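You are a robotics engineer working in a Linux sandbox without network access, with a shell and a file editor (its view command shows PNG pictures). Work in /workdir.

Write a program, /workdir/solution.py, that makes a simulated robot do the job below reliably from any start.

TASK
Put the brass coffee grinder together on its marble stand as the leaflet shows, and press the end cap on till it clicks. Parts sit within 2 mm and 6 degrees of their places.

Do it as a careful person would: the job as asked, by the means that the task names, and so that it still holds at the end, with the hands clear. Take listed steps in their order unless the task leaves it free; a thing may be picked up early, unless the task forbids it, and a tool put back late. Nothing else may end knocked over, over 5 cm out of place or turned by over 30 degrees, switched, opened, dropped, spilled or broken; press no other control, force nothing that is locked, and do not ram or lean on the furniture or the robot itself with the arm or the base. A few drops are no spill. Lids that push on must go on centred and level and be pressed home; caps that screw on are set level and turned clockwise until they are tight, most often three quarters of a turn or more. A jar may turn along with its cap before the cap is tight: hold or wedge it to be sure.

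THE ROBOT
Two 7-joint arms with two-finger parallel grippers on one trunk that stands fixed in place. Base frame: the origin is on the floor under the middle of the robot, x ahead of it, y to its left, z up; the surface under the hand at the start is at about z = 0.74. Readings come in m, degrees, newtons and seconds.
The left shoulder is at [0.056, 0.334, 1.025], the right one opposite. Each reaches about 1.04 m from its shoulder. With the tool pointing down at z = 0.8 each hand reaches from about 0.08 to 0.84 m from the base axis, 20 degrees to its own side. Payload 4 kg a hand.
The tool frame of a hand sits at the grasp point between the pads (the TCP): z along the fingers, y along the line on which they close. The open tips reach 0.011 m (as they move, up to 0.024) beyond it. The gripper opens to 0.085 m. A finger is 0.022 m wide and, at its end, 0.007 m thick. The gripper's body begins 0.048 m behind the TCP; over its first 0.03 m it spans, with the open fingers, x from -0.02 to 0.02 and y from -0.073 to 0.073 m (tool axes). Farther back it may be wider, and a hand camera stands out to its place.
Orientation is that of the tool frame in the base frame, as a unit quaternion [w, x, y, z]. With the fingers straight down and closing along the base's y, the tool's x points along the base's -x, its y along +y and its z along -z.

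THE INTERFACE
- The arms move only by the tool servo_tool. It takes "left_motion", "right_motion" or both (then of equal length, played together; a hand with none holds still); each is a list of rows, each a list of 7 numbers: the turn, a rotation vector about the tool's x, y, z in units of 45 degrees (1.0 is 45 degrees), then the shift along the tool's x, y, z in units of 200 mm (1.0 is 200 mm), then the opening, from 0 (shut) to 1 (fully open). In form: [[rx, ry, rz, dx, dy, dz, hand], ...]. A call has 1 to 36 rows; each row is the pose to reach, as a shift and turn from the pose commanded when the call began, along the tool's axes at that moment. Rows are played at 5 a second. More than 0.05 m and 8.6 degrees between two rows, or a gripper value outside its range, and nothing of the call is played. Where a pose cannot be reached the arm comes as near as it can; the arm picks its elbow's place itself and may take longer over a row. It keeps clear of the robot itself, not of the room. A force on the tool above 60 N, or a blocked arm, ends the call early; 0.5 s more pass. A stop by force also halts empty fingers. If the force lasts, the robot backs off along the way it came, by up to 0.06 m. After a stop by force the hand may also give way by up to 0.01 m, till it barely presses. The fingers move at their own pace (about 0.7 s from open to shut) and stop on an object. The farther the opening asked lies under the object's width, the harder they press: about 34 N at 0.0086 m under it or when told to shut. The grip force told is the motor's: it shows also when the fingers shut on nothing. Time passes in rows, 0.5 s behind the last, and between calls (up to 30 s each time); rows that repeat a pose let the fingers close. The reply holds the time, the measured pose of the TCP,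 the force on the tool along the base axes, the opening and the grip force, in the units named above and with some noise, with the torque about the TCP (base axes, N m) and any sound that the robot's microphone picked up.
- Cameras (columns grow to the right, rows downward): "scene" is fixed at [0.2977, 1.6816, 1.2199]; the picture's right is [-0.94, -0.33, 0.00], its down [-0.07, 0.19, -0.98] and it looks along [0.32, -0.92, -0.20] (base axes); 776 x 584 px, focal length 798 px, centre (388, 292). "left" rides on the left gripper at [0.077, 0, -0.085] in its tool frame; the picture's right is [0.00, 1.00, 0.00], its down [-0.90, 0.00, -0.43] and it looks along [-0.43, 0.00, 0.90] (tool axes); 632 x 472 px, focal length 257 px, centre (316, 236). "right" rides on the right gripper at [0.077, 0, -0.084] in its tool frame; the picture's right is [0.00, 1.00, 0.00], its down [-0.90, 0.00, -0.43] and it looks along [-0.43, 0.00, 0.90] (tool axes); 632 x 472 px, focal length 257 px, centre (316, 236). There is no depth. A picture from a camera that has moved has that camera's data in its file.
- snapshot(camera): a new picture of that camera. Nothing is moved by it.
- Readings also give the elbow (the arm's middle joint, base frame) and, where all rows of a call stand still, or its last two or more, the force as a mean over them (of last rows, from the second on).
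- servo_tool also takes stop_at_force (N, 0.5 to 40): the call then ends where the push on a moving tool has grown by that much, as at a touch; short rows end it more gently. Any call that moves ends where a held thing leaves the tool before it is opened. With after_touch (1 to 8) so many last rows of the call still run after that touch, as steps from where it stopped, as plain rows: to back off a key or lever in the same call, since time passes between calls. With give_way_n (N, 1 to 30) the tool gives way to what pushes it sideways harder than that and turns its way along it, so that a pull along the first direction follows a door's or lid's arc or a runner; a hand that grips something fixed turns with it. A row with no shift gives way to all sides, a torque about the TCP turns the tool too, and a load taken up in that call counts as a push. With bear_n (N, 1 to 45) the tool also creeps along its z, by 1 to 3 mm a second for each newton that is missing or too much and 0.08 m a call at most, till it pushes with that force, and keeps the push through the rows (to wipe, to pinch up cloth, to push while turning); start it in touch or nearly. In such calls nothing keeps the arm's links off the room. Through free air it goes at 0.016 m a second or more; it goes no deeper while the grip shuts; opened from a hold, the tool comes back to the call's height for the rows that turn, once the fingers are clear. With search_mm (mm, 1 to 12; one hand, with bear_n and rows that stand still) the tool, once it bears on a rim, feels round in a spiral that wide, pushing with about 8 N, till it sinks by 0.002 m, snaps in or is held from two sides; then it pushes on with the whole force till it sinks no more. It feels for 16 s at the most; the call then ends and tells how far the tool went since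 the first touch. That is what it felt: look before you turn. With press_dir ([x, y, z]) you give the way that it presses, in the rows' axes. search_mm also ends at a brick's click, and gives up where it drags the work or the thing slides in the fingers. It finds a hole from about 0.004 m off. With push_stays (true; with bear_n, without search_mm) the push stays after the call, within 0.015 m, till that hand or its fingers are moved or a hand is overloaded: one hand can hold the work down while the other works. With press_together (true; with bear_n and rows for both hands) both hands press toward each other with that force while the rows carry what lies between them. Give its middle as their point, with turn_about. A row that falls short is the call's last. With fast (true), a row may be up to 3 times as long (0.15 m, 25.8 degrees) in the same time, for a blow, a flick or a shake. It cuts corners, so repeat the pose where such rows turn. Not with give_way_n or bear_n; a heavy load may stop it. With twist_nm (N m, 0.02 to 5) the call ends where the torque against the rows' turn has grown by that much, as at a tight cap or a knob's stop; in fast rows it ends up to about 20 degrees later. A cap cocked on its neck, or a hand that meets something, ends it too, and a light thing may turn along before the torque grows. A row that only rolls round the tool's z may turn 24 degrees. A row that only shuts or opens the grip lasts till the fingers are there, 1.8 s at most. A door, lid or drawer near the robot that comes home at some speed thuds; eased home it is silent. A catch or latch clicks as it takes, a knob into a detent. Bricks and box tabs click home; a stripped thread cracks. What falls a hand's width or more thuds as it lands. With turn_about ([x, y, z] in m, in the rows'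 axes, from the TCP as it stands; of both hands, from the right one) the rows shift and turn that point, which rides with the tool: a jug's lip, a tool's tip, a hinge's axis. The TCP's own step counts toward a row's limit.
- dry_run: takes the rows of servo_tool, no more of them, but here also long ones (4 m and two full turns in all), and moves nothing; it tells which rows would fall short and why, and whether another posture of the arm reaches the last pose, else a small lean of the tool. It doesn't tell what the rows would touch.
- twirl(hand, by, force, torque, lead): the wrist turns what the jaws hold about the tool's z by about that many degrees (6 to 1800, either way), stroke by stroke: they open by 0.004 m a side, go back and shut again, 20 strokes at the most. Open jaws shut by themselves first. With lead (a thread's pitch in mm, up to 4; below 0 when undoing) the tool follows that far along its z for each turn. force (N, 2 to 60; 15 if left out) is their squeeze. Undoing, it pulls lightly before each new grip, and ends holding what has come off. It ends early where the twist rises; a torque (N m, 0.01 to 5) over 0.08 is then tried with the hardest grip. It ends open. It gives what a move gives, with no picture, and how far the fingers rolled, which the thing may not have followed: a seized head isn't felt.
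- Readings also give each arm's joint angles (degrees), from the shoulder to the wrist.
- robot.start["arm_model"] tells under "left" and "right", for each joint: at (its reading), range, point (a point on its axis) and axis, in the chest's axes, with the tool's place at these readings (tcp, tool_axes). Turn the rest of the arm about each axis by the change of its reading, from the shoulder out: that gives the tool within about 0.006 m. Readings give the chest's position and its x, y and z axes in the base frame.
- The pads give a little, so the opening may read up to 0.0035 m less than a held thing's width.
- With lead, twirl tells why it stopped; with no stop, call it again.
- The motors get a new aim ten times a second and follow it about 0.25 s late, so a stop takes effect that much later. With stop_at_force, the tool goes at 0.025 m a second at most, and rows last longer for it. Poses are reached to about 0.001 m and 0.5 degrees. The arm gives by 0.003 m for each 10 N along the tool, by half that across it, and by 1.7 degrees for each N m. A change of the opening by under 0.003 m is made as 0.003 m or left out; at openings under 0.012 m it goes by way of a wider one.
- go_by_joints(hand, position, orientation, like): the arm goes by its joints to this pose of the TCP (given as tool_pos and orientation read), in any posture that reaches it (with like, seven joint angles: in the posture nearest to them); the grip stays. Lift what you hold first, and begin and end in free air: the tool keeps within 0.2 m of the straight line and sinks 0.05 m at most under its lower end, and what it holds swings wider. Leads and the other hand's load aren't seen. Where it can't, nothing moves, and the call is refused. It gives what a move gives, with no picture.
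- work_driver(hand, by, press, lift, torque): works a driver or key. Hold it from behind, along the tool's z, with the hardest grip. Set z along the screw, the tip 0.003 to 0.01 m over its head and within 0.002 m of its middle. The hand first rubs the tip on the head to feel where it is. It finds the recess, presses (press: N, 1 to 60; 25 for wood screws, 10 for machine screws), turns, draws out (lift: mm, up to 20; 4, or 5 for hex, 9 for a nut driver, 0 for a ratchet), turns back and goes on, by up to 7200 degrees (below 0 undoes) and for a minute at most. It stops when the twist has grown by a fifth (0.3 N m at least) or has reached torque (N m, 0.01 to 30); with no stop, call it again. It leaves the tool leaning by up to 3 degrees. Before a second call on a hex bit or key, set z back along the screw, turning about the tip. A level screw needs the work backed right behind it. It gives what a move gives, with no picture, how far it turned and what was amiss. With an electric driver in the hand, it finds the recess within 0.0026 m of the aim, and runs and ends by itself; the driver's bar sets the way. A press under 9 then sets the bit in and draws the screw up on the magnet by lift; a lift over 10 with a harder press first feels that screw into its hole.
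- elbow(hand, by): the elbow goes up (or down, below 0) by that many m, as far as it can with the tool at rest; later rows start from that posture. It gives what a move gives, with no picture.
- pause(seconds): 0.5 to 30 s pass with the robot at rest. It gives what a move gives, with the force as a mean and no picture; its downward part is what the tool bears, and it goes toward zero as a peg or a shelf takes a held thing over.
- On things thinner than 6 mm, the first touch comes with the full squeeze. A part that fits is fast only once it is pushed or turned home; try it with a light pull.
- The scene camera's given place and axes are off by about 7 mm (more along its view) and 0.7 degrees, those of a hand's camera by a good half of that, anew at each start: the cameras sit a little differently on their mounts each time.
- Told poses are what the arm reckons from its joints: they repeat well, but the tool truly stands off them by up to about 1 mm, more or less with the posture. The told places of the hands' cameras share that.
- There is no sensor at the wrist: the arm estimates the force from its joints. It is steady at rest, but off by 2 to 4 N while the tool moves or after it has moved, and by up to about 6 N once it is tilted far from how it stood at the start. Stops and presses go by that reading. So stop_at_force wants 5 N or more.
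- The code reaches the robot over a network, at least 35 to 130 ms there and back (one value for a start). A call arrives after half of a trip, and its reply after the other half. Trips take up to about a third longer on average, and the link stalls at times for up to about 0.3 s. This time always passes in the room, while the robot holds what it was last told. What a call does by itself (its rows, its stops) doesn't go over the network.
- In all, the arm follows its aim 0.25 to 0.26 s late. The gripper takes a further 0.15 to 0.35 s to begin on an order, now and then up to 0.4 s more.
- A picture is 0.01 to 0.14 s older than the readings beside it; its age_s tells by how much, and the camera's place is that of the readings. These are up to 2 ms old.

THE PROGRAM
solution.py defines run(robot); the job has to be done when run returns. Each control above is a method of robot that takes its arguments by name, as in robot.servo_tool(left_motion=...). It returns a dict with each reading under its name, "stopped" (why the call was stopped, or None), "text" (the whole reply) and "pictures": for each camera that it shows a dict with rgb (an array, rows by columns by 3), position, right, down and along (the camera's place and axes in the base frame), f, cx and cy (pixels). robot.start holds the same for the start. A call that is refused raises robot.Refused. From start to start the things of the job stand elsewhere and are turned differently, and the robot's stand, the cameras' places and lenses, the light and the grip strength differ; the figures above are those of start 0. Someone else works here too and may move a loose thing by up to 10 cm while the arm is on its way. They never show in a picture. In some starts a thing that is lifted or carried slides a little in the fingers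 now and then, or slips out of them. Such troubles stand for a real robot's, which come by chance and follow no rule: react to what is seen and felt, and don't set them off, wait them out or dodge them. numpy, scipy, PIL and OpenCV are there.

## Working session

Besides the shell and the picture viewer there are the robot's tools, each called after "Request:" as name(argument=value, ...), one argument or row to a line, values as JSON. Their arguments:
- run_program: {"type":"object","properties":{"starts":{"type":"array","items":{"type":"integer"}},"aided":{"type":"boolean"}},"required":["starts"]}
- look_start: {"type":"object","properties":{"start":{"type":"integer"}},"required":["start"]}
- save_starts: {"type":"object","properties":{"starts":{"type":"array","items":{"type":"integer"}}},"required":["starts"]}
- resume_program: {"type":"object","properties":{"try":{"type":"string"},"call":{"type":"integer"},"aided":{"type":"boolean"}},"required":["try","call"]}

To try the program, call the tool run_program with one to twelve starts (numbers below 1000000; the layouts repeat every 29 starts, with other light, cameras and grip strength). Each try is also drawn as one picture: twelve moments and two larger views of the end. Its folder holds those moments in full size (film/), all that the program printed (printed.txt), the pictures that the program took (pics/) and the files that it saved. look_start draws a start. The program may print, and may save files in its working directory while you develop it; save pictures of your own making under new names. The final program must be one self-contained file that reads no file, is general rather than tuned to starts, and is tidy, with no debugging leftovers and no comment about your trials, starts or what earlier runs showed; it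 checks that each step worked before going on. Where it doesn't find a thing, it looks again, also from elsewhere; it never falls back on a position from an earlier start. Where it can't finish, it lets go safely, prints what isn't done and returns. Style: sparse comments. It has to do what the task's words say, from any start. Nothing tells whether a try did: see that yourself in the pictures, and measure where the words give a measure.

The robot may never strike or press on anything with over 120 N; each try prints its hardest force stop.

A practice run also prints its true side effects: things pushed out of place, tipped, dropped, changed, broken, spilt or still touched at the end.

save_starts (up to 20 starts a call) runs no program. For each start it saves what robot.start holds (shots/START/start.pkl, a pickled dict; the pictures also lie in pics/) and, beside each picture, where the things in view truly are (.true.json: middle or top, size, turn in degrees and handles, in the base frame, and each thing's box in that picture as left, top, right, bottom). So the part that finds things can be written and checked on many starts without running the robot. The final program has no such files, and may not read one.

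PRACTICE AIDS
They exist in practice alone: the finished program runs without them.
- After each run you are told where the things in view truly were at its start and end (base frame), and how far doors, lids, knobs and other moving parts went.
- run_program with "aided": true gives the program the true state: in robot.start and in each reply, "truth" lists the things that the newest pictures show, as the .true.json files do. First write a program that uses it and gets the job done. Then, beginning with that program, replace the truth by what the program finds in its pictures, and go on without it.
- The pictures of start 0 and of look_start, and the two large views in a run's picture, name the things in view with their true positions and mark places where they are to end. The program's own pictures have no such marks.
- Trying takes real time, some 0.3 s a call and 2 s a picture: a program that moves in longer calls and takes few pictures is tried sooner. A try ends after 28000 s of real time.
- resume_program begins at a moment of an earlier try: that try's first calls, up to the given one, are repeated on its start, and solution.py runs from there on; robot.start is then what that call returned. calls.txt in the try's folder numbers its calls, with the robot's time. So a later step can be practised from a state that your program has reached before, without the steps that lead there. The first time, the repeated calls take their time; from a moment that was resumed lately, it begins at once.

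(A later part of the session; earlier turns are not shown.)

```bash
cd /workdir; cat > tab.py <<'E'
import json,glob,pickle
for s in range(40):
    T={}
    for c in ['scene','left','right']:
        for t in json.load(open(f'shots/{s}/pics/000_{c}.true.json'))['things']:
            T.setdefault(t['name'],t)
    d=pickle.load(open(f'shots/{s}/start.pkl','rb'))
    print('==',s,d['left_tool_pos'],d['right_tool_pos'],d['chest position'],d['pictures']['scene']['position'],d['pictures']['left']['f'],d['pictures']['right']['f'])
    if s<30:
      for n in sorted(T):
        t=T[n]; print('   ',n.ljust(16),t['centre'],t['size'],t['yaw'],t['tilt'],t['foot_top_z'],{k:v for k,v in t.items() if k not in('name','centre','size','yaw','tilt','foot_top_z','box')} or '')
E
python3 tab.py | head -200
```

```text
== 0 [0.2941, 0.5839, 1.1009] [0.4299, -0.164, 1.0902] [-0.0, 0.0, 1.0248] [0.2977 1.6816 1.2199] 257.0 257.0
    black bearing    [0.659, -0.347, 0.757] [0.046, 0.046, 0.016] -109.0 37 [0.734, 0.78] 
    burr ring        [0.77, 0.336, 0.764] [0.046, 0.046, 0.024] 131.0 0 [0.752, 0.776] 
    burr spindle     [0.67, -0.085, 0.827] [0.026, 0.026, 0.148] -90.0 0 [0.753, 0.901] 
    copper bearing   [0.694, 0.214, 0.76] [0.046, 0.046, 0.016] 0.0 0 [0.752, 0.768] 
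    domed lid        [0.486, 0.077, 0.75] [0.046, 0.046, 0.021] 107.0 0 [0.74, 0.761] 
    end cap          [0.671, -0.127, 0.761] [0.016, 0.016, 0.018] -160.0 0 [0.752, 0.77] 
    grinder barrel   [0.523, -0.198, 0.783] [0.046, 0.046, 0.062] -37.0 0 [0.752, 0.814] 
    grinder crank    [0.642, 0.476, 0.766] [0.082, 0.018, 0.029] -157.0 0 [0.752, 0.781] 
    grinder cup      [0.729, 0.416, 0.777] [0.046, 0.046, 0.05] 59.0 0 [0.752, 0.802] 
    marble stand     [0.488, -0.061, 0.763] [0.124, 0.124, 0.03] -44.0 8 [0.737, 0.789] 
    red collar       [0.552, 0.301, 0.756] [0.019, 0.019, 0.008] 14.0 0 [0.752, 0.76] 
== 1 [0.5206, 0.1566, 1.0329] [0.2838, -0.5957, 1.0841] [-0.0, -0.0, 1.0246] [ 0.1419 -1.4305  1.9771] 257.0 257.0
    black bearing    [0.738, -0.378, 0.76] [0.046, 0.046, 0.016] 66.0 0 [0.752, 0.768] 
    burr ring        [0.743, 0.198, 0.764] [0.046, 0.046, 0.024] 55.0 0 [0.752, 0.776] 
    burr spindle     [0.67, -0.185, 0.827] [0.026, 0.026, 0.148] -90.0 0 [0.753, 0.901] 
    copper bearing   [0.75, 0.064, 0.76] [0.046, 0.046, 0.016] -154.0 0 [0.752, 0.768] 
    domed lid        [0.523, -0.313, 0.762] [0.046, 0.046, 0.021] -47.0 0 [0.752, 0.773] 
    end cap          [0.727, -0.218, 0.761] [0.016, 0.016, 0.018] 36.0 0 [0.752, 0.77] 
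    grinder barrel   [0.487, -0.062, 0.771] [0.046, 0.046, 0.062] -167.0 0 [0.74, 0.802] 
    grinder board    [0.685, -0.025, 0.753] [0.83, 0.33, 0.027] -90.0 0 [0.74, 0.767] 
    grinder crank    [0.601, 0.359, 0.766] [0.082, 0.018, 0.029] -160.0 0 [0.752, 0.781] 
    grinder cup      [0.563, 0.083, 0.777] [0.046, 0.046, 0.05] -125.0 0 [0.752, 0.802] 
    marble stand     [0.539, -0.189, 0.767] [0.124, 0.124, 0.03] 13.0 0 [0.752, 0.782] 
    red collar       [0.453, 0.225, 0.744] [0.019, 0.019, 0.008] -108.0 0 [0.74, 0.748] 
== 2 [0.4814, 0.3146, 1.1019] [0.533, -0.1036, 1.005] [0.0, 0.0001, 1.0249] [0.1901 1.2715 1.6361] 257.0 257.0
    black bearing    [0.736, -0.259, 0.76] [0.046, 0.046, 0.016] -34.0 0 [0.752, 0.768] 
    burr ring        [0.767, 0.222, 0.764] [0.046, 0.046, 0.024] 16.0 0 [0.752, 0.776] 
    burr spindle     [0.67, -0.085, 0.827] [0.026, 0.026, 0.148] -90.0 0 [0.753, 0.901] 
    copper bearing   [0.717, 0.301, 0.76] [0.046, 0.046, 0.016] -46.0 0 [0.752, 0.768] 
    domed lid        [0.591, -0.067, 0.762] [0.046, 0.046, 0.021] 66.0 0 [0.752, 0.773] 
    end cap          [0.643, -0.143, 0.761] [0.016, 0.016, 0.018] -73.0 0 [0.752, 0.77] 
    grinder barrel   [0.468, -0.02, 0.763] [0.046, 0.046, 0.062] 81.0 90 [0.731, 0.796] 
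    grinder board    [0.685, 0.075, 0.753] [0.83, 0.33, 0.027] -90.0 0 [0.74, 0.767] 
    grinder crank    [0.567, 0.301, 0.766] [0.082, 0.018, 0.029] 46.0 0 [0.752, 0.781] 
    grinder cup      [0.599, 0.453, 0.777] [0.046, 0.046, 0.05] 78.0 0 [0.752, 0.802] 
    marble stand     [0.623, 0.133, 0.767] [0.124, 0.124, 0.03] -8.0 0 [0.752, 0.782] 
    red collar       [0.623, 0.363, 0.756] [0.019, 0.019, 0.008] 51.0 0 [0.752, 0.76] 
== 3 [0.4494, 0.3053, 1.0459] [0.5081, -0.1916, 1.0021] [-0.0001, 0.0, 1.0246] [-0.0021  1.2886  1.4049] 257.0 257.0
    black bearing    [0.731, -0.225, 0.76] [0.046, 0.046, 0.016] -123.0 0 [0.752, 0.768] 
    burr ring        [0.649, 0.212, 0.764] [0.046, 0.046, 0.024] -116.0 0 [0.752, 0.776] 
    burr spindle     [0.67, -0.135, 0.827] [0.026, 0.026, 0.148] -90.0 0 [0.753, 0.901] 
    copper bearing   [0.753, 0.236, 0.76] [0.046, 0.046, 0.016] -1.0 0 [0.752, 0.768] 
    domed lid        [0.537, -0.336, 0.762] [0.046, 0.046, 0.021] -99.0 0 [0.752, 0.773] 
    end cap          [0.665, -0.265, 0.761] [0.016, 0.016, 0.018] -131.0 0 [0.752, 0.77] 
    grinder barrel   [0.529, -0.148, 0.783] [0.046, 0.046, 0.062] 153.0 0 [0.752, 0.814] 
    grinder board    [0.685, 0.025, 0.753] [0.83, 0.33, 0.027] -90.0 0 [0.74, 0.767] 
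    grinder crank    [0.497, 0.341, 0.762] [0.082, 0.018, 0.029] 13.0 11 [0.74, 0.785] 
    grinder cup      [0.502, 0.205, 0.771] [0.046, 0.046, 0.05] 80.0 24 [0.738, 0.805] 
    marble stand     [0.499, 0.038, 0.764] [0.124, 0.124, 0.03] 79.0 9 [0.738, 0.79] 
    red collar       [0.583, 0.43, 0.756] [0.019, 0.019, 0.008] 96.0 0 [0.752, 0.76] 
    turkish delight box [0.764, -0.46, 0.751] [0.1, 0.052, 0.022] 6.0 0 [0.74, 0.762] 
== 4 [0.4931, 0.2293, 1.0117] [0.437, -0.1437, 1.0986] [0.0001, -0.0002, 1.0249] [0.0355 1.1938 1.2959] 257.0 257.0
    black bearing    [0.761, -0.306, 0.76] [0.046, 0.046, 0.016] -172.0 0 [0.752, 0.768] 
    burr ring        [0.76, 0.059, 0.764] [0.046, 0.046, 0.024] 16.0 0 [0.752, 0.776] 
    burr spindle     [0.67, -0.185, 0.827] [0.026, 0.026, 0.148] -90.0 0 [0.753, 0.901] 
    copper bearing   [0.74, 0.233, 0.76] [0.046, 0.046, 0.016] -29.0 0 [0.752, 0.768] 
    domed lid        [0.596, -0.395, 0.762] [0.046, 0.046, 0.021] 119.0 0 [0.752, 0.773] 
    end cap          [0.72, -0.368, 0.761] [0.016, 0.016, 0.018] 159.0 0 [0.752, 0.77] 
    grinder barrel   [0.459, -0.39, 0.762] [0.046, 0.046, 0.062] 85.0 90 [0.734, 0.79] 
    grinder board    [0.685, -0.025, 0.753] [0.83, 0.33, 0.027] -90.0 0 [0.74, 0.767] 
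    grinder crank    [0.497, 0.165, 0.762] [0.082, 0.018, 0.029] 141.0 13 [0.739, 0.784] 
    grinder cup      [0.525, 0.289, 0.777] [0.046, 0.046, 0.05] 25.0 0 [0.752, 0.802] 
    marble stand     [0.602, -0.004, 0.767] [0.124, 0.124, 0.03] -95.0 0 [0.752, 0.782] 
    red collar       [0.703, 0.374, 0.756] [0.019, 0.019, 0.008] -167.0 0 [0.752, 0.76] 
== 5 [0.4707, 0.2716, 1.0385] [0.5097, -0.1887, 1.0077] [-0.0003, 0.0003, 1.0248] [ 0.3113 -1.6986  1.3211] 257.0 257.0
    black bearing    [0.727, -0.348, 0.76] [0.046, 0.046, 0.016] 54.0 0 [0.752, 0.768] 
    burr ring        [0.72, 0.195, 0.764] [0.046, 0.046, 0.024] -38.0 0 [0.752, 0.776] 
    burr spindle     [0.72, -0.135, 0.827] [0.026, 0.026, 0.148] -90.0 0 [0.753, 0.901] 
    copper bearing   [0.796, 0.246, 0.76] [0.046, 0.046, 0.016] -164.0 0 [0.752, 0.768] 
    domed lid        [0.632, -0.215, 0.762] [0.046, 0.046, 0.021] 180.0 0 [0.752, 0.773] 
    end cap          [0.775, -0.251, 0.761] [0.016, 0.016, 0.018] 156.0 0 [0.752, 0.77] 
    grinder barrel   [0.653, -0.079, 0.783] [0.046, 0.046, 0.062] -6.0 0 [0.752, 0.814] 
    grinder board    [0.735, 0.025, 0.753] [0.83, 0.33, 0.027] -90.0 0 [0.74, 0.767] 
    grinder crank    [0.779, 0.349, 0.766] [0.082, 0.018, 0.029] 27.0 0 [0.752, 0.781] 
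    grinder cup      [0.531, 0.165, 0.765] [0.046, 0.046, 0.05] -24.0 0 [0.74, 0.79] 
    marble stand     [0.607, 0.047, 0.767] [0.124, 0.124, 0.03] -102.0 0 [0.752, 0.782] 
    red collar       [0.743, 0.431, 0.756] [0.019, 0.019, 0.008] 32.0 0 [0.752, 0.76] 
== 6 [0.4785, 0.2581, 1.0531] [0.426, -0.1711, 1.1025] [0.0001, -0.0001, 1.0249] [-0.1304 -1.9638  1.3063] 257.0 257.0
    black bearing    [0.742, -0.339, 0.76] [0.046, 0.046, 0.016] 62.0 0 [0.752, 0.768] 
    burr ring        [0.751, 0.26, 0.764] [0.046, 0.046, 0.024] 97.0 0 [0.752, 0.776] 
    burr spindle     [0.67, -0.135, 0.827] [0.026, 0.026, 0.148] -90.0 0 [0.753, 0.901] 
    copper bearing   [0.747, 0.141, 0.76] [0.046, 0.046, 0.016] 101.0 0 [0.752, 0.768] 
    domed lid        [0.483, -0.253, 0.75] [0.046, 0.046, 0.021] 57.0 0 [0.74, 0.761] 
    end cap          [0.706, -0.183, 0.761] [0.016, 0.016, 0.018] 90.0 0 [0.752, 0.77] 
    grinder barrel   [0.493, -0.342, 0.776] [0.046, 0.046, 0.062] 84.0 17 [0.739, 0.813] 
    grinder board    [0.685, 0.025, 0.753] [0.83, 0.33, 0.027] -90.0 0 [0.74, 0.767] 
    grinder crank    [0.563, 0.411, 0.766] [0.082, 0.018, 0.029] 38.0 0 [0.752, 0.781] 
    grinder cup      [0.487, 0.26, 0.765] [0.046, 0.046, 0.05] 42.0 0 [0.74, 0.79] 
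    marble stand     [0.509, 0.046, 0.765] [0.124, 0.124, 0.03] -55.0 10 [0.736, 0.795] 
    red collar       [0.627, 0.119, 0.756] [0.019, 0.019, 0.008] 37.0 0 [0.752, 0.76] 
== 7 [0.4701, 0.2739, 1.0565] [0.4509, -0.0902, 1.0866] [0.0002, 0.0001, 1.0248] [0.3235 1.0245 1.5381] 257.0 257.0
    black bearing    [0.74, -0.178, 0.76] [0.046, 0.046, 0.016] -55.0 0 [0.752, 0.768] 
    burr ring        [0.767, 0.328, 0.764] [0.046, 0.046, 0.024] -64.0 0 [0.752, 0.776] 
    burr spindle     [0.67, -0.085, 0.827] [0.026, 0.026, 0.148] -90.0 0 [0.753, 0.901] 
    copper bearing   [0.697, 0.253, 0.76] [0.046, 0.046, 0.016] -34.0 0 [0.752, 0.768] 
    domed lid        [0.495, -0.279, 0.75] [0.046, 0.046, 0.021] 39.0 0 [0.74, 0.761] 
    end cap          [0.713, -0.301, 0.761] [0.016, 0.016, 0.018] -158.0 0 [0.752, 0.77] 
    grinder barrel   [0.477, -0.096, 0.762] [0.046, 0.046, 0.062] 90.0 90 [0.734, 0.79] 
    grinder board    [0.685, 0.075, 0.753] [0.83, 0.33, 0.027] -90.0 0 [0.74, 0.767] 
    grinder crank    [0.491, 0.4, 0.749] [0.082, 0.018, 0.029] -96.0 87 [0.738, 0.76] 
    grinder cup      [0.622, 0.34, 0.777] [0.046, 0.046, 0.05] -72.0 0 [0.752, 0.802] 
    marble stand     [0.535, 0.079, 0.767] [0.124, 0.124, 0.03] 55.0 0 [0.752, 0.782] 
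    red collar       [0.512, 0.218, 0.749] [0.019, 0.019, 0.008] -68.0 49 [0.737, 0.761] 
== 8 [0.5113, 0.1837, 1.0443] [0.4573, -0.2938, 1.0576] [-0.0, 0.0001, 1.0247] [ 0.2129 -1.3945  1.1848] 257.0 257.0
    black bearing    [0.649, -0.353, 0.76] [0.046, 0.046, 0.016] -80.0 0 [0.752, 0.768] 
    burr ring        [0.642, 0.173, 0.764] [0.046, 0.046, 0.024] -108.0 0 [0.752, 0.776] 
    burr spindle     [0.67, -0.235, 0.827] [0.026, 0.026, 0.148] -90.0 0 [0.753, 0.901] 
    copper bearing   [0.728, 0.136, 0.76] [0.046, 0.046, 0.016] 27.0 0 [0.752, 0.768] 
    domed lid        [0.583, -0.489, 0.762] [0.046, 0.046, 0.021] 162.0 0 [0.752, 0.773] 
    end cap          [0.726, -0.473, 0.761] [0.016, 0.016, 0.018] -29.0 0 [0.752, 0.77] 
    grinder barrel   [0.46, -0.285, 0.762] [0.046, 0.046, 0.062] -91.0 90 [0.73, 0.795] 
    grinder board    [0.685, -0.075, 0.753] [0.83, 0.33, 0.027] -90.0 0 [0.74, 0.767] 
    grinder crank    [0.479, 0.173, 0.754] [0.082, 0.018, 0.029] 50.0 0 [0.74, 0.769] 
    grinder cup      [0.496, 0.038, 0.77] [0.046, 0.046, 0.05] 59.0 18 [0.737, 0.804] 
    marble stand     [0.582, -0.111, 0.767] [0.124, 0.124, 0.03] -28.0 0 [0.752, 0.782] 
    red collar       [0.511, 0.297, 0.749] [0.019, 0.019, 0.008] 66.0 48 [0.737, 0.761] 
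== 9 [0.5292, 0.1215, 1.007] [0.4936, -0.2271, 1.0319] [0.0001, -0.0, 1.025] [-0.2463 -2.5659  1.5679] 257.0 257.0
    black bearing    [0.716, -0.442, 0.76] [0.046, 0.046, 0.016] 132.0 0 [0.752, 0.768] 
    burr ring        [0.689, 0.187, 0.764] [0.046, 0.046, 0.024] 28.0 0 [0.752, 0.776] 
    burr spindle     [0.658, -0.229, 0.827] [0.026, 0.026, 0.148] -90.0 0 [0.753, 0.901] 
    copper bearing   [0.744, 0.114, 0.76] [0.046, 0.046, 0.016] -76.0 0 [0.752, 0.768] 
    domed lid        [0.579, -0.45, 0.762] [0.046, 0.046, 0.021] -103.0 0 [0.752, 0.773] 
    end cap          [0.707, -0.223, 0.761] [0.016, 0.016, 0.018] 21.0 0 [0.752, 0.77] 
    grinder barrel   [0.532, -0.189, 0.783] [0.046, 0.046, 0.062] -49.0 0 [0.752, 0.814] 
    grinder board    [0.672, -0.069, 0.753] [0.83, 0.33, 0.027] -90.0 0 [0.74, 0.767] 
    grinder crank    [0.553, 0.204, 0.766] [0.082, 0.018, 0.029] -51.0 0 [0.752, 0.781] 
    grinder cup      [0.673, 0.29, 0.777] [0.046, 0.046, 0.05] 171.0 0 [0.752, 0.802] 
    marble stand     [0.487, -0.016, 0.764] [0.124, 0.124, 0.03] 94.0 9 [0.739, 0.789] 
    red collar       [0.619, 0.025, 0.756] [0.019, 0.019, 0.008] -122.0 0 [0.752, 0.76] 
== 10 [0.4678, 0.2758, 1.0673] [0.4529, -0.079, 1.062] [-0.0, -0.0, 1.0248] [-0.0084 -1.6632  2.0587] 257.0 257.0
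    black bearing    [0.737, -0.069, 0.76] [0.046, 0.046, 0.016] -169.0 0 [0.752, 0.768] 
    burr ring        [0.763, 0.328, 0.764] [0.046, 0.046, 0.024] -93.0 0 [0.752, 0.776] 
    burr spindle     [0.67, -0.085, 0.827] [0.026, 0.026, 0.148] -90.0 0 [0.753, 0.901] 
    copper bearing   [0.67, 0.203, 0.76] [0.046, 0.046, 0.016] -74.0 0 [0.752, 0.768] 
    domed lid        [0.561, -0.315, 0.762] [0.046, 0.046, 0.021] -56.0 0 [0.752, 0.773] 
    end cap          [0.741, -0.198, 0.761] [0.016, 0.016, 0.018] 117.0 0 [0.752, 0.77] 
    grinder barrel   [0.575, -0.099, 0.783] [0.046, 0.046, 0.062] 136.0 0 [0.752, 0.814] 
    grinder board    [0.685, 0.075, 0.753] [0.83, 0.33, 0.027] -90.0 0 [0.74, 0.767] 
    grinder crank    [0.488, 0.349, 0.761] [0.082, 0.018, 0.029] 32.0 10 [0.739, 0.782] 
    grinder cup      [0.553, 0.2, 0.777] [0.046, 0.046, 0.05] -132.0 0 [0.752, 0.802] 
    marble stand     [0.535, 0.053, 0.767] [0.124, 0.124, 0.03] -106.0 0 [0.752, 0.782] 
    red collar       [0.707, 0.468, 0.756] [0.019, 0.019, 0.008] 149.0 0 [0.752, 0.76] 
== 11 [0.4547, 0.2967, 1.074] [0.4517, -0.0871, 1.0916] [0.0, -0.0001, 1.0249] [0.1001 1.3948 2.3293] 257.0 257.0
    black bearing    [0.723, -0.318, 0.76] [0.046, 0.046, 0.016] 91.0 0 [0.752, 0.768] 
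    burr ring        [0.644, 0.314, 0.764] [0.046, 0.046, 0.024] 73.0 0 [0.752, 0.776] 
    burr spindle     [0.67, -0.085, 0.827] [0.026, 0.026, 0.148] -90.0 0 [0.753, 0.901] 
    copper bearing   [0.692, 0.205, 0.76] [0.046, 0.046, 0.016] -166.0 0 [0.752, 0.768] 
    domed lid        [0.573, -0.287, 0.762] [0.046, 0.046, 0.021] -96.0 0 [0.752, 0.773] 
    end cap          [0.638, -0.034, 0.761] [0.016, 0.016, 0.018] -86.0 0 [0.752, 0.77] 
    grinder barrel   [0.525, -0.108, 0.783] [0.046, 0.046, 0.062] -138.0 0 [0.752, 0.814] 
    grinder board    [0.685, 0.075, 0.753] [0.83, 0.33, 0.027] -90.0 0 [0.74, 0.767] 
    grinder crank    [0.739, 0.369, 0.766] [0.082, 0.018, 0.029] 111.0 0 [0.752, 0.781] 
    grinder cup      [0.483, 0.223, 0.765] [0.046, 0.046, 0.05] 60.0 0 [0.74, 0.79] 
    marble stand     [0.511, 0.086, 0.766] [0.124, 0.124, 0.03] -121.0 10 [0.736, 0.795] 
    red collar       [0.545, 0.445, 0.756] [0.019, 0.019, 0.008] -16.0 0 [0.752, 0.76] 
== 12 [0.4806, 0.254, 1.0812] [0.4254, -0.1754, 1.0869] [0.0003, -0.0002, 1.0247] [ 0.0363 -1.0925  1.1732] 257.0 257.0
    black bearing    [0.751, -0.121, 0.76] [0.046, 0.046, 0.016] 7.0 0 [0.752, 0.768] 
    burr ring        [0.754, 0.244, 0.764] [0.046, 0.046, 0.024] -141.0 0 [0.752, 0.776] 
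    burr spindle     [0.67, -0.135, 0.827] [0.026, 0.026, 0.148] -90.0 0 [0.753, 0.901] 
    copper bearing   [0.748, 0.109, 0.76] [0.046, 0.046, 0.016] -17.0 0 [0.752, 0.768] 
    domed lid        [0.612, -0.29, 0.762] [0.046, 0.046, 0.021] 149.0 0 [0.752, 0.773] 
    end cap          [0.662, -0.178, 0.761] [0.016, 0.016, 0.018] -88.0 0 [0.752, 0.77] 
    grinder barrel   [0.471, -0.277, 0.762] [0.046, 0.046, 0.062] -91.0 90 [0.734, 0.79] 
    grinder crank    [0.677, 0.375, 0.766] [0.082, 0.018, 0.029] 171.0 0 [0.752, 0.781] 
    grinder cup      [0.526, 0.221, 0.777] [0.046, 0.046, 0.05] 70.0 0 [0.752, 0.802] 
    marble stand     [0.549, 0.03, 0.767] [0.124, 0.124, 0.03] -142.0 0 [0.752, 0.782] 
    red collar       [0.522, 0.346, 0.756] [0.019, 0.019, 0.008] -16.0 0 [0.752, 0.76] 
== 13 [0.5181, 0.1646, 1.0215] [0.4718, -0.2694, 1.075] [0.0002, -0.0, 1.0247] [0.0416 1.42   2.1306] 257.0 257.0
    black bearing    [0.78, -0.378, 0.76] [0.046, 0.046, 0.016] 54.0 0 [0.752, 0.768] 
    burr ring        [0.73, 0.143, 0.764] [0.046, 0.046, 0.024] -108.0 0 [0.752, 0.776] 
    burr spindle     [0.72, -0.235, 0.827] [0.026, 0.026, 0.148] -90.0 0 [0.753, 0.901] 
    copper bearing   [0.766, 0.068, 0.76] [0.046, 0.046, 0.016] 47.0 0 [0.752, 0.768] 
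    domed lid        [0.63, -0.489, 0.762] [0.046, 0.046, 0.021] 114.0 0 [0.752, 0.773] 
    end cap          [0.775, -0.226, 0.761] [0.016, 0.016, 0.018] 54.0 0 [0.752, 0.77] 
    grinder barrel   [0.604, -0.199, 0.783] [0.046, 0.046, 0.062] -13.0 0 [0.752, 0.814] 
    grinder board    [0.735, -0.075, 0.753] [0.83, 0.33, 0.027] -90.0 0 [0.74, 0.767] 
    grinder crank    [0.552, -0.003, 0.762] [0.082, 0.018, 0.029] -122.0 17 [0.739, 0.784] 
    grinder cup      [0.78, 0.319, 0.777] [0.046, 0.046, 0.05] 121.0 0 [0.752, 0.802] 
    marble stand     [0.675, -0.075, 0.767] [0.124, 0.124, 0.03] -90.0 0 [0.752, 0.782] 
    red collar       [0.492, 0.149, 0.744] [0.019, 0.019, 0.008] 101.0 0 [0.74, 0.748] 
== 14 [0.4365, 0.1446, 1.0465] [0.437, -0.1438, 1.0589] [-0.0001, -0.0, 1.0247] [0.3118 1.0971 2.0755] 257.0 257.0
    black bearing    [0.735, -0.211, 0.76] [0.046, 0.046, 0.016] 26.0 0 [0.752, 0.768] 
    burr ring        [0.769, 0.106, 0.764] [0.046, 0.046, 0.024] -135.0 0 [0.752, 0.776] 
    burr spindle     [0.67, -0.185, 0.827] [0.026, 0.026, 0.148] -90.0 0 [0.753, 0.901] 
    copper bearing   [0.639, 0.149, 0.76] [0.046, 0.046, 0.016] 44.0 0 [0.752, 0.768] 
    domed lid        [0.569, -0.432, 0.762] [0.046, 0.046, 0.021] -149.0 0 [0.752, 0.773] 
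    end cap          [0.645, -0.401, 0.761] [0.016, 0.016, 0.018] 67.0 0 [0.752, 0.77] 
    grinder barrel   [0.525, -0.159, 0.783] [0.046, 0.046, 0.062] 26.0 0 [0.752, 0.814] 
    grinder board    [0.685, -0.025, 0.753] [0.83, 0.33, 0.027] -90.0 0 [0.74, 0.767] 
    grinder crank    [0.576, 0.374, 0.766] [0.082, 0.018, 0.029] 12.0 0 [0.752, 0.781] 
    grinder cup      [0.551, 0.251, 0.777] [0.046, 0.046, 0.05] 50.0 0 [0.752, 0.802] 
    marble stand     [0.496, 0.012, 0.764] [0.124, 0.124, 0.03] 56.0 8 [0.737, 0.791] 
    red collar       [0.707, 0.307, 0.756] [0.019, 0.019, 0.008] 28.0 0 [0.752, 0.76] 
== 15 [0.5006, 0.2114, 1.018] [0.4422, -0.1273, 1.1079] [-0.0, 0.0, 1.0247] [-0.3222  1.4662  1.5213] 257.0 257.0
    black bearing    [0.74, -0.301, 0.76] [0.046, 0.046, 0.016] -95.0 0 [0.752, 0.768] 
    burr ring        [0.719, 0.222, 0.764] [0.046, 0.046, 0.024] 5.0 0 [0.752, 0.776] 
    burr spindle     [0.67, -0.135, 0.827] [0.026, 0.026, 0.148] -90.0 0 [0.753, 0.901] 
    copper bearing   [0.739, 0.292, 0.76] [0.046, 0.046, 0.016] -173.0 0 [0.752, 0.768] 
    domed lid        [0.619, -0.234, 0.762] [0.046, 0.046, 0.021] 130.0 0 [0.752, 0.773] Traceback (most recent call last):
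  File "/workdir/tab.py", line 11, in <module>
    t=T[n]; print('   ',n.ljust(16),t['centre'],t['size'],t['yaw'],t['tilt'],t['foot_top_z'],{k:v for k,v in t.items() if k not in('name','centre','size','yaw','tilt','foot_top_z','box')} or '')
            ~~~~~^^^^^^^^^^^^^^^^^^^^^^^^^^^^^^^^^^^^^^^^^^^^^^^^^^^^^^^^^^^^^^^^^^^^^^^^^^^^^^^^^^^^^^^^^^^^^^^^^^^^^^^^^^^^^^^^^^^^^^^^^^^^^^^^^^^^^^^^^^^^^^^^^^^^^^^^^^^^^^^^^^^^^^^^^^^^^^^^^
BrokenPipeError: [Errno 32] Broken pipe
```

```bash
cd /workdir; python3 -c "
import sys,pkgutil
print([m.name for m in pkgutil.iter_modules() if not m.name.startswith('_') and 'site-packages' in str(getattr(m.module_finder,'path',''))])
import cv2,numpy,scipy,PIL
print(cv2.__version__,numpy.__version__,scipy.__version__,PIL.__version__)
"; which gcc g++ cc clang; lscpu | head -40
```

```text
['OpenGL', 'PIL', 'absl', 'etils', 'fsspec', 'glfw', 'importlib_resources', 'mujoco', 'numpy', 'scipy', 'typing_extensions', 'zipp']
4.12.0 2.3.5 1.16.1 12.3.0which: no gcc in (/usr/local/sbin:/usr/local/bin:/usr/sbin:/usr/bin:/sbin:/bin)
which: no g++ in (/usr/local/sbin:/usr/local/bin:/usr/sbin:/usr/bin:/sbin:/bin)
which: no cc in (/usr/local/sbin:/usr/local/bin:/usr/sbin:/usr/bin:/sbin:/bin)
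which: no clang in (/usr/local/sbin:/usr/local/bin:/usr/sbin:/usr/bin:/sbin:/bin)
bash: lscpu: command not found
```

```bash
cd /workdir; cat > tab.py <<'E'
import json,glob,pickle
def truth(s):
    T={}
    for c in ['scene','left','right']:
        for t in json.load(open(f'shots/{s}/pics/000_{c}.true.json'))['things']:
            T.setdefault(t['name'],t)
    return T
if __name__=='__main__':
  names=set()
  for s in range(40):
    T=truth(s); names|=set(T)
    b=T.get('grinder board',{}).get('centre')
    print(s,'board',b,'stand',T['marble stand']['centre'],'|', '; '.join(f"{n} t{t['tilt']} {t['centre']}" for n,t in T.items() if t['tilt']>1), '| missing', [n for n in ['black bearing','burr ring','burr spindle','copper bearing','domed lid','end cap','grinder barrel','grinder crank','grinder cup','red collar'] if n not in T])
  print(names)
  import numpy as np
  for n in sorted(names):
    a=np.array([truth(s)[n]['centre'] for s in range(29) if n in truth(s)])
    print(n,a.min(0),a.max(0))
E
python3 tab.py
```

```text
0 board None stand [0.488, -0.061, 0.763] | marble stand t8 [0.488, -0.061, 0.763]; black bearing t37 [0.659, -0.347, 0.757] | missing []
1 board [0.685, -0.025, 0.753] stand [0.539, -0.189, 0.767] |  | missing []
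2 board [0.685, 0.075, 0.753] stand [0.623, 0.133, 0.767] | grinder barrel t90 [0.468, -0.02, 0.763] | missing []
3 board [0.685, 0.025, 0.753] stand [0.499, 0.038, 0.764] | marble stand t9 [0.499, 0.038, 0.764]; grinder cup t24 [0.502, 0.205, 0.771]; grinder crank t11 [0.497, 0.341, 0.762] | missing []
4 board [0.685, -0.025, 0.753] stand [0.602, -0.004, 0.767] | grinder barrel t90 [0.459, -0.39, 0.762]; grinder crank t13 [0.497, 0.165, 0.762] | missing []
5 board [0.735, 0.025, 0.753] stand [0.607, 0.047, 0.767] |  | missing []
6 board [0.685, 0.025, 0.753] stand [0.509, 0.046, 0.765] | marble stand t10 [0.509, 0.046, 0.765]; grinder barrel t17 [0.493, -0.342, 0.776] | missing []
7 board [0.685, 0.075, 0.753] stand [0.535, 0.079, 0.767] | grinder barrel t90 [0.477, -0.096, 0.762]; red collar t49 [0.512, 0.218, 0.749]; grinder crank t87 [0.491, 0.4, 0.749] | missing []
8 board [0.685, -0.075, 0.753] stand [0.582, -0.111, 0.767] | grinder cup t18 [0.496, 0.038, 0.77]; grinder barrel t90 [0.46, -0.285, 0.762]; red collar t48 [0.511, 0.297, 0.749] | missing []
9 board [0.672, -0.069, 0.753] stand [0.487, -0.016, 0.764] | marble stand t9 [0.487, -0.016, 0.764] | missing []
10 board [0.685, 0.075, 0.753] stand [0.535, 0.053, 0.767] | grinder crank t10 [0.488, 0.349, 0.761] | missing []
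11 board [0.685, 0.075, 0.753] stand [0.511, 0.086, 0.766] | marble stand t10 [0.511, 0.086, 0.766] | missing []
12 board None stand [0.549, 0.03, 0.767] | grinder barrel t90 [0.471, -0.277, 0.762] | missing []
13 board [0.735, -0.075, 0.753] stand [0.675, -0.075, 0.767] | grinder crank t17 [0.552, -0.003, 0.762] | missing []
14 board [0.685, -0.025, 0.753] stand [0.496, 0.012, 0.764] | marble stand t8 [0.496, 0.012, 0.764] | missing []
15 board [0.685, 0.025, 0.753] stand [0.527, -0.052, 0.767] |  | missing []
16 board [0.685, 0.075, 0.753] stand [0.623, 0.041, 0.767] | domed lid t26 [0.511, -0.184, 0.759] | missing []
17 board [0.735, 0.025, 0.753] stand [0.54, -0.025, 0.763] | marble stand t8 [0.54, -0.025, 0.763]; grinder barrel t17 [0.544, -0.202, 0.776]; grinder crank t11 [0.545, 0.208, 0.762] | missing []
18 board None stand [0.572, -0.106, 0.767] |  | missing []
19 board [0.685, -0.125, 0.753] stand [0.484, -0.105, 0.763] | marble stand t7 [0.484, -0.105, 0.763]; grinder barrel t90 [0.604, -0.582, 0.762] | missing []
20 board [0.685, -0.075, 0.753] stand [0.572, -0.058, 0.767] |  | missing []
21 board [0.685, 0.075, 0.753] stand [0.631, 0.031, 0.767] | grinder barrel t90 [0.47, 0.07, 0.763]; domed lid t27 [0.512, -0.29, 0.76] | missing []
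22 board [0.685, 0.075, 0.753] stand [0.499, 0.129, 0.764] | marble stand t9 [0.499, 0.129, 0.764] | missing []
23 board [0.685, 0.075, 0.753] stand [0.56, -0.018, 0.767] |  | missing []
24 board [0.735, 0.025, 0.753] stand [0.541, 0.049, 0.763] | marble stand t8 [0.541, 0.049, 0.763]; grinder barrel t90 [0.508, -0.271, 0.762] | missing []
25 board [0.735, 0.025, 0.753] stand [0.681, -0.022, 0.767] | grinder barrel t90 [0.512, -0.282, 0.763] | missing []
26 board [0.685, 0.025, 0.753] stand [0.606, 0.057, 0.767] | grinder cup t91 [0.464, 0.214, 0.762] | missing []
27 board None stand [0.547, -0.022, 0.767] | grinder barrel t90 [0.467, -0.236, 0.763]; grinder crank t12 [0.493, 0.298, 0.761] | missing []
28 board [0.685, 0.075, 0.753] stand [0.625, 0.075, 0.767] | grinder cup t25 [0.503, 0.172, 0.772] | missing []
29 board [0.685, 0.075, 0.753] stand [0.488, -0.061, 0.763] | marble stand t8 [0.488, -0.061, 0.763]; black bearing t37 [0.659, -0.347, 0.757] | missing []
30 board None stand [0.539, -0.189, 0.767] |  | missing []
31 board [0.685, 0.075, 0.753] stand [0.623, 0.133, 0.767] | grinder barrel t90 [0.468, -0.02, 0.763] | missing []
32 board [0.685, 0.025, 0.753] stand [0.499, 0.038, 0.764] | marble stand t9 [0.499, 0.038, 0.764]; grinder cup t24 [0.502, 0.205, 0.771]; grinder crank t11 [0.497, 0.34, 0.762] | missing []
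33 board None stand [0.602, -0.004, 0.767] | grinder barrel t90 [0.459, -0.39, 0.762]; grinder crank t13 [0.497, 0.166, 0.762] | missing []
34 board None stand [0.607, 0.047, 0.767] |  | missing []
35 board [0.685, 0.025, 0.753] stand [0.509, 0.046, 0.765] | marble stand t10 [0.509, 0.046, 0.765]; grinder barrel t17 [0.493, -0.342, 0.776] | missing []
36 board [0.685, 0.075, 0.753] stand [0.535, 0.079, 0.767] | grinder barrel t90 [0.477, -0.096, 0.762]; red collar t49 [0.512, 0.218, 0.749]; grinder crank t87 [0.491, 0.4, 0.749] | missing []
37 board [0.685, -0.075, 0.753] stand [0.582, -0.111, 0.767] | grinder cup t18 [0.496, 0.038, 0.77]; grinder barrel t90 [0.46, -0.285, 0.762]; red collar t48 [0.511, 0.297, 0.749] | missing []
38 board [0.672, -0.069, 0.753] stand [0.487, -0.016, 0.764] | marble stand t9 [0.487, -0.016, 0.764] | missing []
39 board [0.685, 0.075, 0.753] stand [0.535, 0.053, 0.767] | grinder crank t10 [0.488, 0.349, 0.761] | missing []
{'end cap', 'burr spindle', 'domed lid', 'grinder crank', 'grinder cup', 'turkish delight box', 'grinder board', 'grinder barrel', 'marble stand', 'red collar', 'burr ring', 'black bearing', 'copper bearing'}
black bearing [ 0.647 -0.442  0.757] [ 0.794 -0.069  0.76 ]
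burr ring [ 0.636 -0.02   0.764] [0.784 0.348 0.764]
burr spindle [ 0.658 -0.285  0.827] [ 0.72  -0.085  0.827]
copper bearing [0.639 0.034 0.76 ] [0.804 0.313 0.76 ]
domed lid [ 0.483 -0.489  0.75 ] [0.669 0.077 0.762]
end cap [ 0.638 -0.473  0.761] [ 0.783 -0.034  0.761]
grinder barrel [ 0.459 -0.582  0.762] [0.653 0.07  0.783]
grinder board [ 0.672 -0.125  0.753] [0.735 0.075 0.753]
grinder crank [ 0.479 -0.003  0.749] [0.808 0.476 0.766]
grinder cup [0.464 0.038 0.762] [0.78  0.455 0.777]
marble stand [ 0.484 -0.189  0.763] [0.681 0.133 0.767]
red collar [0.447 0.025 0.744] [0.743 0.468 0.756]
turkish delight box [ 0.764 -0.46   0.751] [ 0.764 -0.41   0.751]
```

```bash
cd /workdir; python3 -c "
from PIL import Image
im=Image.open('shots/0/pics/000_scene.png').crop((240,190,620,440)).resize((1520,1000),Image.LANCZOS); im.save('/tmp/a.png')"
```

```text
(no output)
```

View /tmp/a.png

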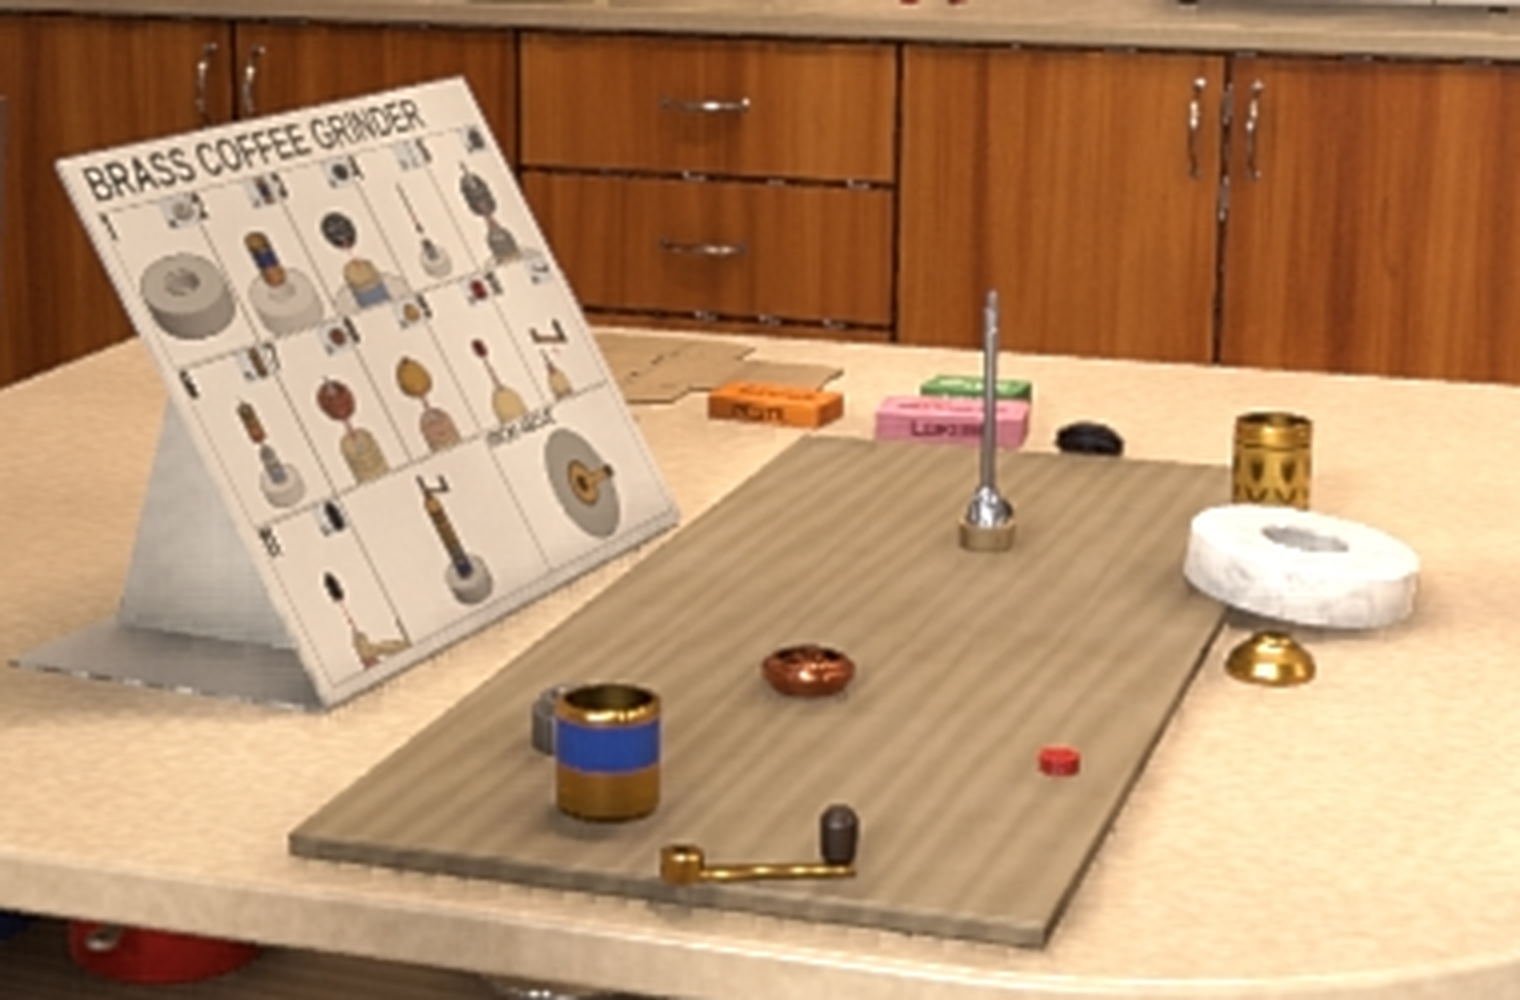

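```bash
cd /workdir; cat > base.py <<'E'
import numpy as np, cv2, time, pickle
from scipy.spatial.transform import Rotation as Rot

DOWN = np.array([[-1., 0, 0], [0, 1, 0], [0, 0, -1]])
def quat_R(q): return Rot.from_quat([q[1], q[2], q[3], q[0]]).as_matrix()
def R_quat(R):
    x, y, z, w = Rot.from_matrix(R).as_quat(); return [float(w), float(x), float(y), float(z)]
def rot(axis, deg): 
    a=np.asarray(axis,float); return Rot.from_rotvec(a/np.linalg.norm(a)*np.radians(deg)).as_matrix()
def Rz(d): return rot([0,0,1],d)

class Arm:
    def __init__(s, robot, name):
        s.robot, s.name = robot, name
        s.take(robot.start); s.p, s.R = s.mp.copy(), s.mR.copy(); s.open = min(1,s.last[name+'_grip_width']/0.085)
    def take(s, r):
        s.last = r; s.mp = np.array(r[s.name+'_tool_pos']); s.mR = quat_R(r[s.name+'_orientation'])
    def rows(s, p, R, op, step=0.04, turn=7.5, n=None):
        d = s.R.T @ (p - s.p); rv = Rot.from_matrix(s.R.T @ R).as_rotvec()
        n = n or max(1, int(np.ceil(max(np.linalg.norm(d)/step, np.degrees(np.linalg.norm(rv))/turn))))
        return [list(np.degrees(rv)*k/n/45)+list(d*k/n/0.2)+[op] for k in range(1,n+1)]
    def move(s, p=None, R=None, op=None, step=0.04, turn=7.5, hold=0, **kw):
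        p = s.p if p is None else np.asarray(p,float); R = s.R if R is None else R; op = s.open if op is None else op
        rows = s.rows(p,R,op,step,turn)
        if len(rows)+hold>36:
            s.move((p+s.p)/2, s.R@Rot.from_rotvec(Rot.from_matrix(s.R.T@R).as_rotvec()/2).as_matrix(), op, step, turn, 0, **kw)
            return s.move(p,R,op,step,turn,hold,**kw)
        rows += [rows[-1]]*hold
        r = s.robot.servo_tool(**{s.name+'_motion': [[float(v) for v in x] for x in rows]}, **kw)
        s.take(r); s.open=op
        if r['stopped']: s.p, s.R = s.mp.copy(), s.mR.copy()
        else: s.p, s.R = p, R
        return r
    def cam_at(s, c, target, roll=0):
        """tool pose so that the camera at c looks at target"""
        a = np.asarray(target,float)-c; a/=np.linalg.norm(a)
        right = np.cross([0,0,-1.0],a) if abs(a[2])<0.999 else np.array([0,1.,0])
        right = -right if False else right
        right/=np.linalg.norm(right)
        right = rot(a,roll)@right
        down = np.cross(a,right)
        Ct = np.array([[0,1,0],[-0.903,0,-0.429],[-0.429,0,0.903]]).T
        R = np.stack([right,down,a],1)@Ct.T
        R = Rot.from_matrix(R).as_matrix()
        return np.asarray(c)-R@np.array([0.077,0,-0.085]), R
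E
cat > ex1.py <<'E'
def run(robot):
    L=Arm(robot,'left'); Rr=Arm(robot,'right')
    print([a for a in dir(robot) if not a.startswith('_')])
    print(robot.start.keys())
    def look(A,c,t):
        p,R=A.cam_at(np.array(c),t)
        if (R@np.array([0,1,0]))[1]<0: 
            p,R=A.cam_at(np.array(c),t,180)
        r=A.move(p,R); print(p.round(3), r['text']); print(r.keys(), list(r.get('pictures',{}).keys()))
        r=robot.snapshot(camera=A.name); print(r['text']); print(r.keys())
    look(L,[0.68,0.0,1.02],[0.93,0.0,0.85])
    look(L,[0.78,0.06,1.02],[0.95,0.06,0.88])
    look(L,[0.78,-0.06,1.02],[0.95,-0.06,0.88])
E
cat base.py ex1.py > solution.py
```

```text
(no output)
```

Request:
run_program(
  starts=[1],
  aided=true,
)

```text
start 1: the program ran to its end; ended at 5 s after 6 calls; force stops 0; side effects: none; picture: runs/004_start1/film.png
truly, at the start (base frame, m): marble stand middle [0.539, -0.189, 0.767], turned 13.0 degrees; grinder cup middle [0.563, 0.083, 0.777], turned -125.0 degrees; black bearing middle [0.738, -0.378, 0.76], turned 66.0 degrees; burr spindle middle [0.67, -0.185, 0.827], turned -90.0 degrees; burr ring middle [0.743, 0.198, 0.764], turned 55.0 degrees; grinder barrel middle [0.487, -0.062, 0.771], turned -167.0 degrees; copper bearing middle [0.75, 0.064, 0.76], turned -154.0 degrees; domed lid middle [0.523, -0.313, 0.762], turned -47.0 degrees; red collar middle [0.453, 0.225, 0.744], turned -108.0 degrees; grinder crank middle [0.601, 0.359, 0.766], turned -160.0 degrees; end cap middle [0.727, -0.218, 0.761], turned 36.0 degrees; grinder board middle [0.685, -0.025, 0.753], turned -90.0 degrees
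truly, at the end (base frame, m): marble stand middle [0.539, -0.189, 0.767], turned 13.0 degrees; grinder cup middle [0.563, 0.083, 0.777], turned -125.0 degrees; black bearing middle [0.738, -0.378, 0.76], turned 66.0 degrees; burr spindle middle [0.67, -0.185, 0.827], turned -90.0 degrees; burr ring middle [0.743, 0.198, 0.764], turned 55.0 degrees; grinder barrel middle [0.487, -0.062, 0.771], turned -167.0 degrees; copper bearing middle [0.75, 0.064, 0.76], turned -154.0 degrees; domed lid middle [0.523, -0.313, 0.762], turned -47.0 degrees; grinder crank middle [0.601, 0.359, 0.766], turned -160.0 degrees; end cap middle [0.727, -0.218, 0.761], turned 36.0 degrees; grinder leaflet middle [0.991, -0.071, 0.873], turned -87.0 degrees; grinder board middle [0.685, -0.025, 0.753], turned -90.0 degrees
wrist_torque: [0.09, 0.06, 0.1]
right_grip_width: 0.0851
right_gripper_force: 0.1
right_joint angles: [-50.9, 5.1, -0.8, 94.1, 0.1, 80.8, -129.9]
right_elbow: [0.079, -0.3621, 1.4441]
left joints allow a turn about the tool's z of: [20.0, -330.0]
chest position: [-0.0, -0.0, 1.0246]
chest axes: [[1.0, 0.0, 0.0], [0.0, 1.0, 0.0], [0.0, 0.0, 1.0]]
dict_keys(['stopped', 'text', 'clock', 'left_tool_pos', 'left_orientation', 'left_contact_force', 'left_wrist_torque', 'left_grip_width', 'left_gripper_force', 'left_joint angles', 'left_elbow', 'left hand out of reach, approached as far as the arm can', 'right_tool_pos', 'right_orientation', 'right_contact_force', 'right_wrist_torque', 'right_grip_width', 'right_gripper_force', 'right_joint angles', 'right_elbow', "left joints allow a turn about the tool's z of", 'chest position', 'chest axes', 'truth', 'pictures']) []
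taken
dict_keys(['stopped', 'text', 'taken', 'truth', 'pictures'])
[ 0.886 -0.06   0.976] clock: 5.2
left_tool_pos: [0.8345, 0.0211, 0.9797]
left_orientation: [0.244, -0.001, 0.97, -0.004]
left_contact_force: [0.5, 0.6, 1.0]
left_wrist_torque: [-0.12, 0.15, -0.1]
left_grip_width: 0.0851
left_gripper_force: 0.0
left_joint angles: [25.7, 71.7, -24.6, 1.7, 36.3, 81.1, 154.3]
left_elbow: [0.4219, 0.162, 1.1589]
left hand out of reach, approached as far as the arm can: row 1 (row 1: joint 4 at its end (1 is at the shoulder); short by 0.031 m and 0.0 degrees)
right_tool_pos: [0.2837, -0.5957, 1.0841]
right_orientation: [0.0, 0.0, 1.0, 0.0]
right_contact_force: [0.2, 0.0, 0.0]
right_wrist_torque: [0.1, 0.07, 0.09]
right_grip_width: 0.0851
right_gripper_force: 0.1
right_joint angles: [-50.9, 5.1, -0.8, 94.1, 0.1, 80.8, -129.9]
right_elbow: [0.079, -0.3621, 1.4441]
left joints allow a turn about the tool's z of: [20.0, -330.0]
chest position: [-0.0, -0.0, 1.0246]
chest axes: [[1.0, 0.0, 0.0], [0.0, 1.0, 0.0], [0.0, 0.0, 1.0]]
dict_keys(['stopped', 'text', 'clock', 'left_tool_pos', 'left_orientation', 'left_contact_force', 'left_wrist_torque', 'left_grip_width', 'left_gripper_force', 'left_joint angles', 'left_elbow', 'left hand out of reach, approached as far as the arm can', 'right_tool_pos', 'right_orientation', 'right_contact_force', 'right_wrist_torque', 'right_grip_width', 'right_gripper_force', 'right_joint angles', 'right_elbow', "left joints allow a turn about the tool's z of", 'chest position', 'chest axes', 'truth', 'pictures']) []
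taken
dict_keys(['stopped', 'text', 'taken', 'truth', 'pictures'])
```

```bash
cd /workdir; ls -R runs/004_start1 | head -40; head -40 runs/004_start1/printed.txt; cat runs/004_start1/calls.txt
```

```text
runs/004_start1:
calls.txt
film
film.png
pics
printed.txt
solution.py

runs/004_start1/film:
00_0s.png
01_0s.png
02_0s.png
03_5s.png
04_5s.png
05_5s.png
06_5s.png
07_5s.png
08_5s.png
09_5s.png
10_5s.png
11_5s.png

runs/004_start1/pics:
000_left.json
000_left.png
000_right.json
000_right.png
000_scene.json
000_scene.png
002_left.json
002_left.png
004_left.json
004_left.png
007_left.json
007_left.png
['Refused', 'start']
dict_keys(['stopped', 'text', 'clock', 'left_tool_pos', 'left_orientation', 'left_contact_force', 'left_wrist_torque', 'left_grip_width', 'left_gripper_force', 'left_joint angles', 'left_elbow', 'right_tool_pos', 'right_orientation', 'right_contact_force', 'right_wrist_torque', 'right_grip_width', 'right_gripper_force', 'right_joint angles', 'right_elbow', 'chest position', 'chest axes', 'truth', 'pictures', 'arm_model'])
[ 0.789 -0.     0.986] clock: 2.2
left_tool_pos: [0.7896, -0.0008, 0.9857]
left_orientation: [0.259, -0.001, 0.966, 0.003]
left_contact_force: [0.5, 1.3, -0.1]
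left_wrist_torque: [-0.07, -0.03, -0.08]
left_grip_width: 0.0851
left_gripper_force: 0.1
left_joint angles: [24.0, 57.9, -23.4, 34.1, 39.1, 66.8, 139.0]
left_elbow: [0.387, 0.191, 1.2502]
right_tool_pos: [0.2838, -0.5956, 1.0842]
right_orientation: [0.0, 0.0, 1.0, 0.0]
right_contact_force: [0.1, 0.1, 0.1]
right_wrist_torque: [0.09, 0.06, 0.11]
right_grip_width: 0.0851
right_gripper_force: 0.1
right_joint angles: [-50.8, 5.1, -0.8, 94.1, 0.1, 80.8, -129.9]
right_elbow: [0.079, -0.3621, 1.4441]
left joints allow a turn about the tool's z of: [40.0, -330.0]
chest position: [-0.0, -0.0, 1.0246]
chest axes: [[1.0, 0.0, 0.0], [0.0, 1.0, 0.0], [0.0, 0.0, 1.0]]
dict_keys(['stopped', 'text', 'clock', 'left_tool_pos', 'left_orientation', 'left_contact_force', 'left_wrist_torque', 'left_grip_width', 'left_gripper_force', 'left_joint angles', 'left_elbow', 'right_tool_pos', 'right_orientation', 'right_contact_force', 'right_wrist_torque', 'right_grip_width', 'right_gripper_force', 'right_joint angles', 'right_elbow', "left joints allow a turn about the tool's z of", 'chest position', 'chest axes', 'truth', 'pictures']) []
taken
dict_keys(['stopped', 'text', 'taken', 'truth', 'pictures'])
[0.886 0.06  0.976] clock: 3.9
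left_tool_pos: [0.8363, 0.0301, 0.9793]
left_orientation: [0.241, 0.0, 0.97, -0.001]
left_contact_force: [0.3, 0.6, 0.6]
left_wrist_torque: [-0.08, 0.19, -0.03]
left_grip_width: 0.0851
left_gripper_force: 0.1
left_joint angles: [25.1, 71.9, -24.8, 1.1, 36.3, 81.7, 155.4]
left_elbow: [0.4242, 0.166, 1.1581]
left hand out of reach, approached as far as the arm can: row 2 (row 2: joint 4 at its end (1 is at the shoulder); short by 0.02 m and 1.0 degrees)
right_tool_pos: [0.2838, -0.5957, 1.0842]
right_orientation: [0.0, 0.0, 1.0, 0.0]
right_contact_force: [0.2, 0.1, -0.1]
right_wrist_torque: [0.09, 0.06, 0.1]
right_grip_width: 0.0851
1 2.2 s servo_tool
2 2.3 s snapshot
3 3.9 s servo_tool
4 4.0 s snapshot
5 5.2 s servo_tool
6 5.3 s snapshot
```

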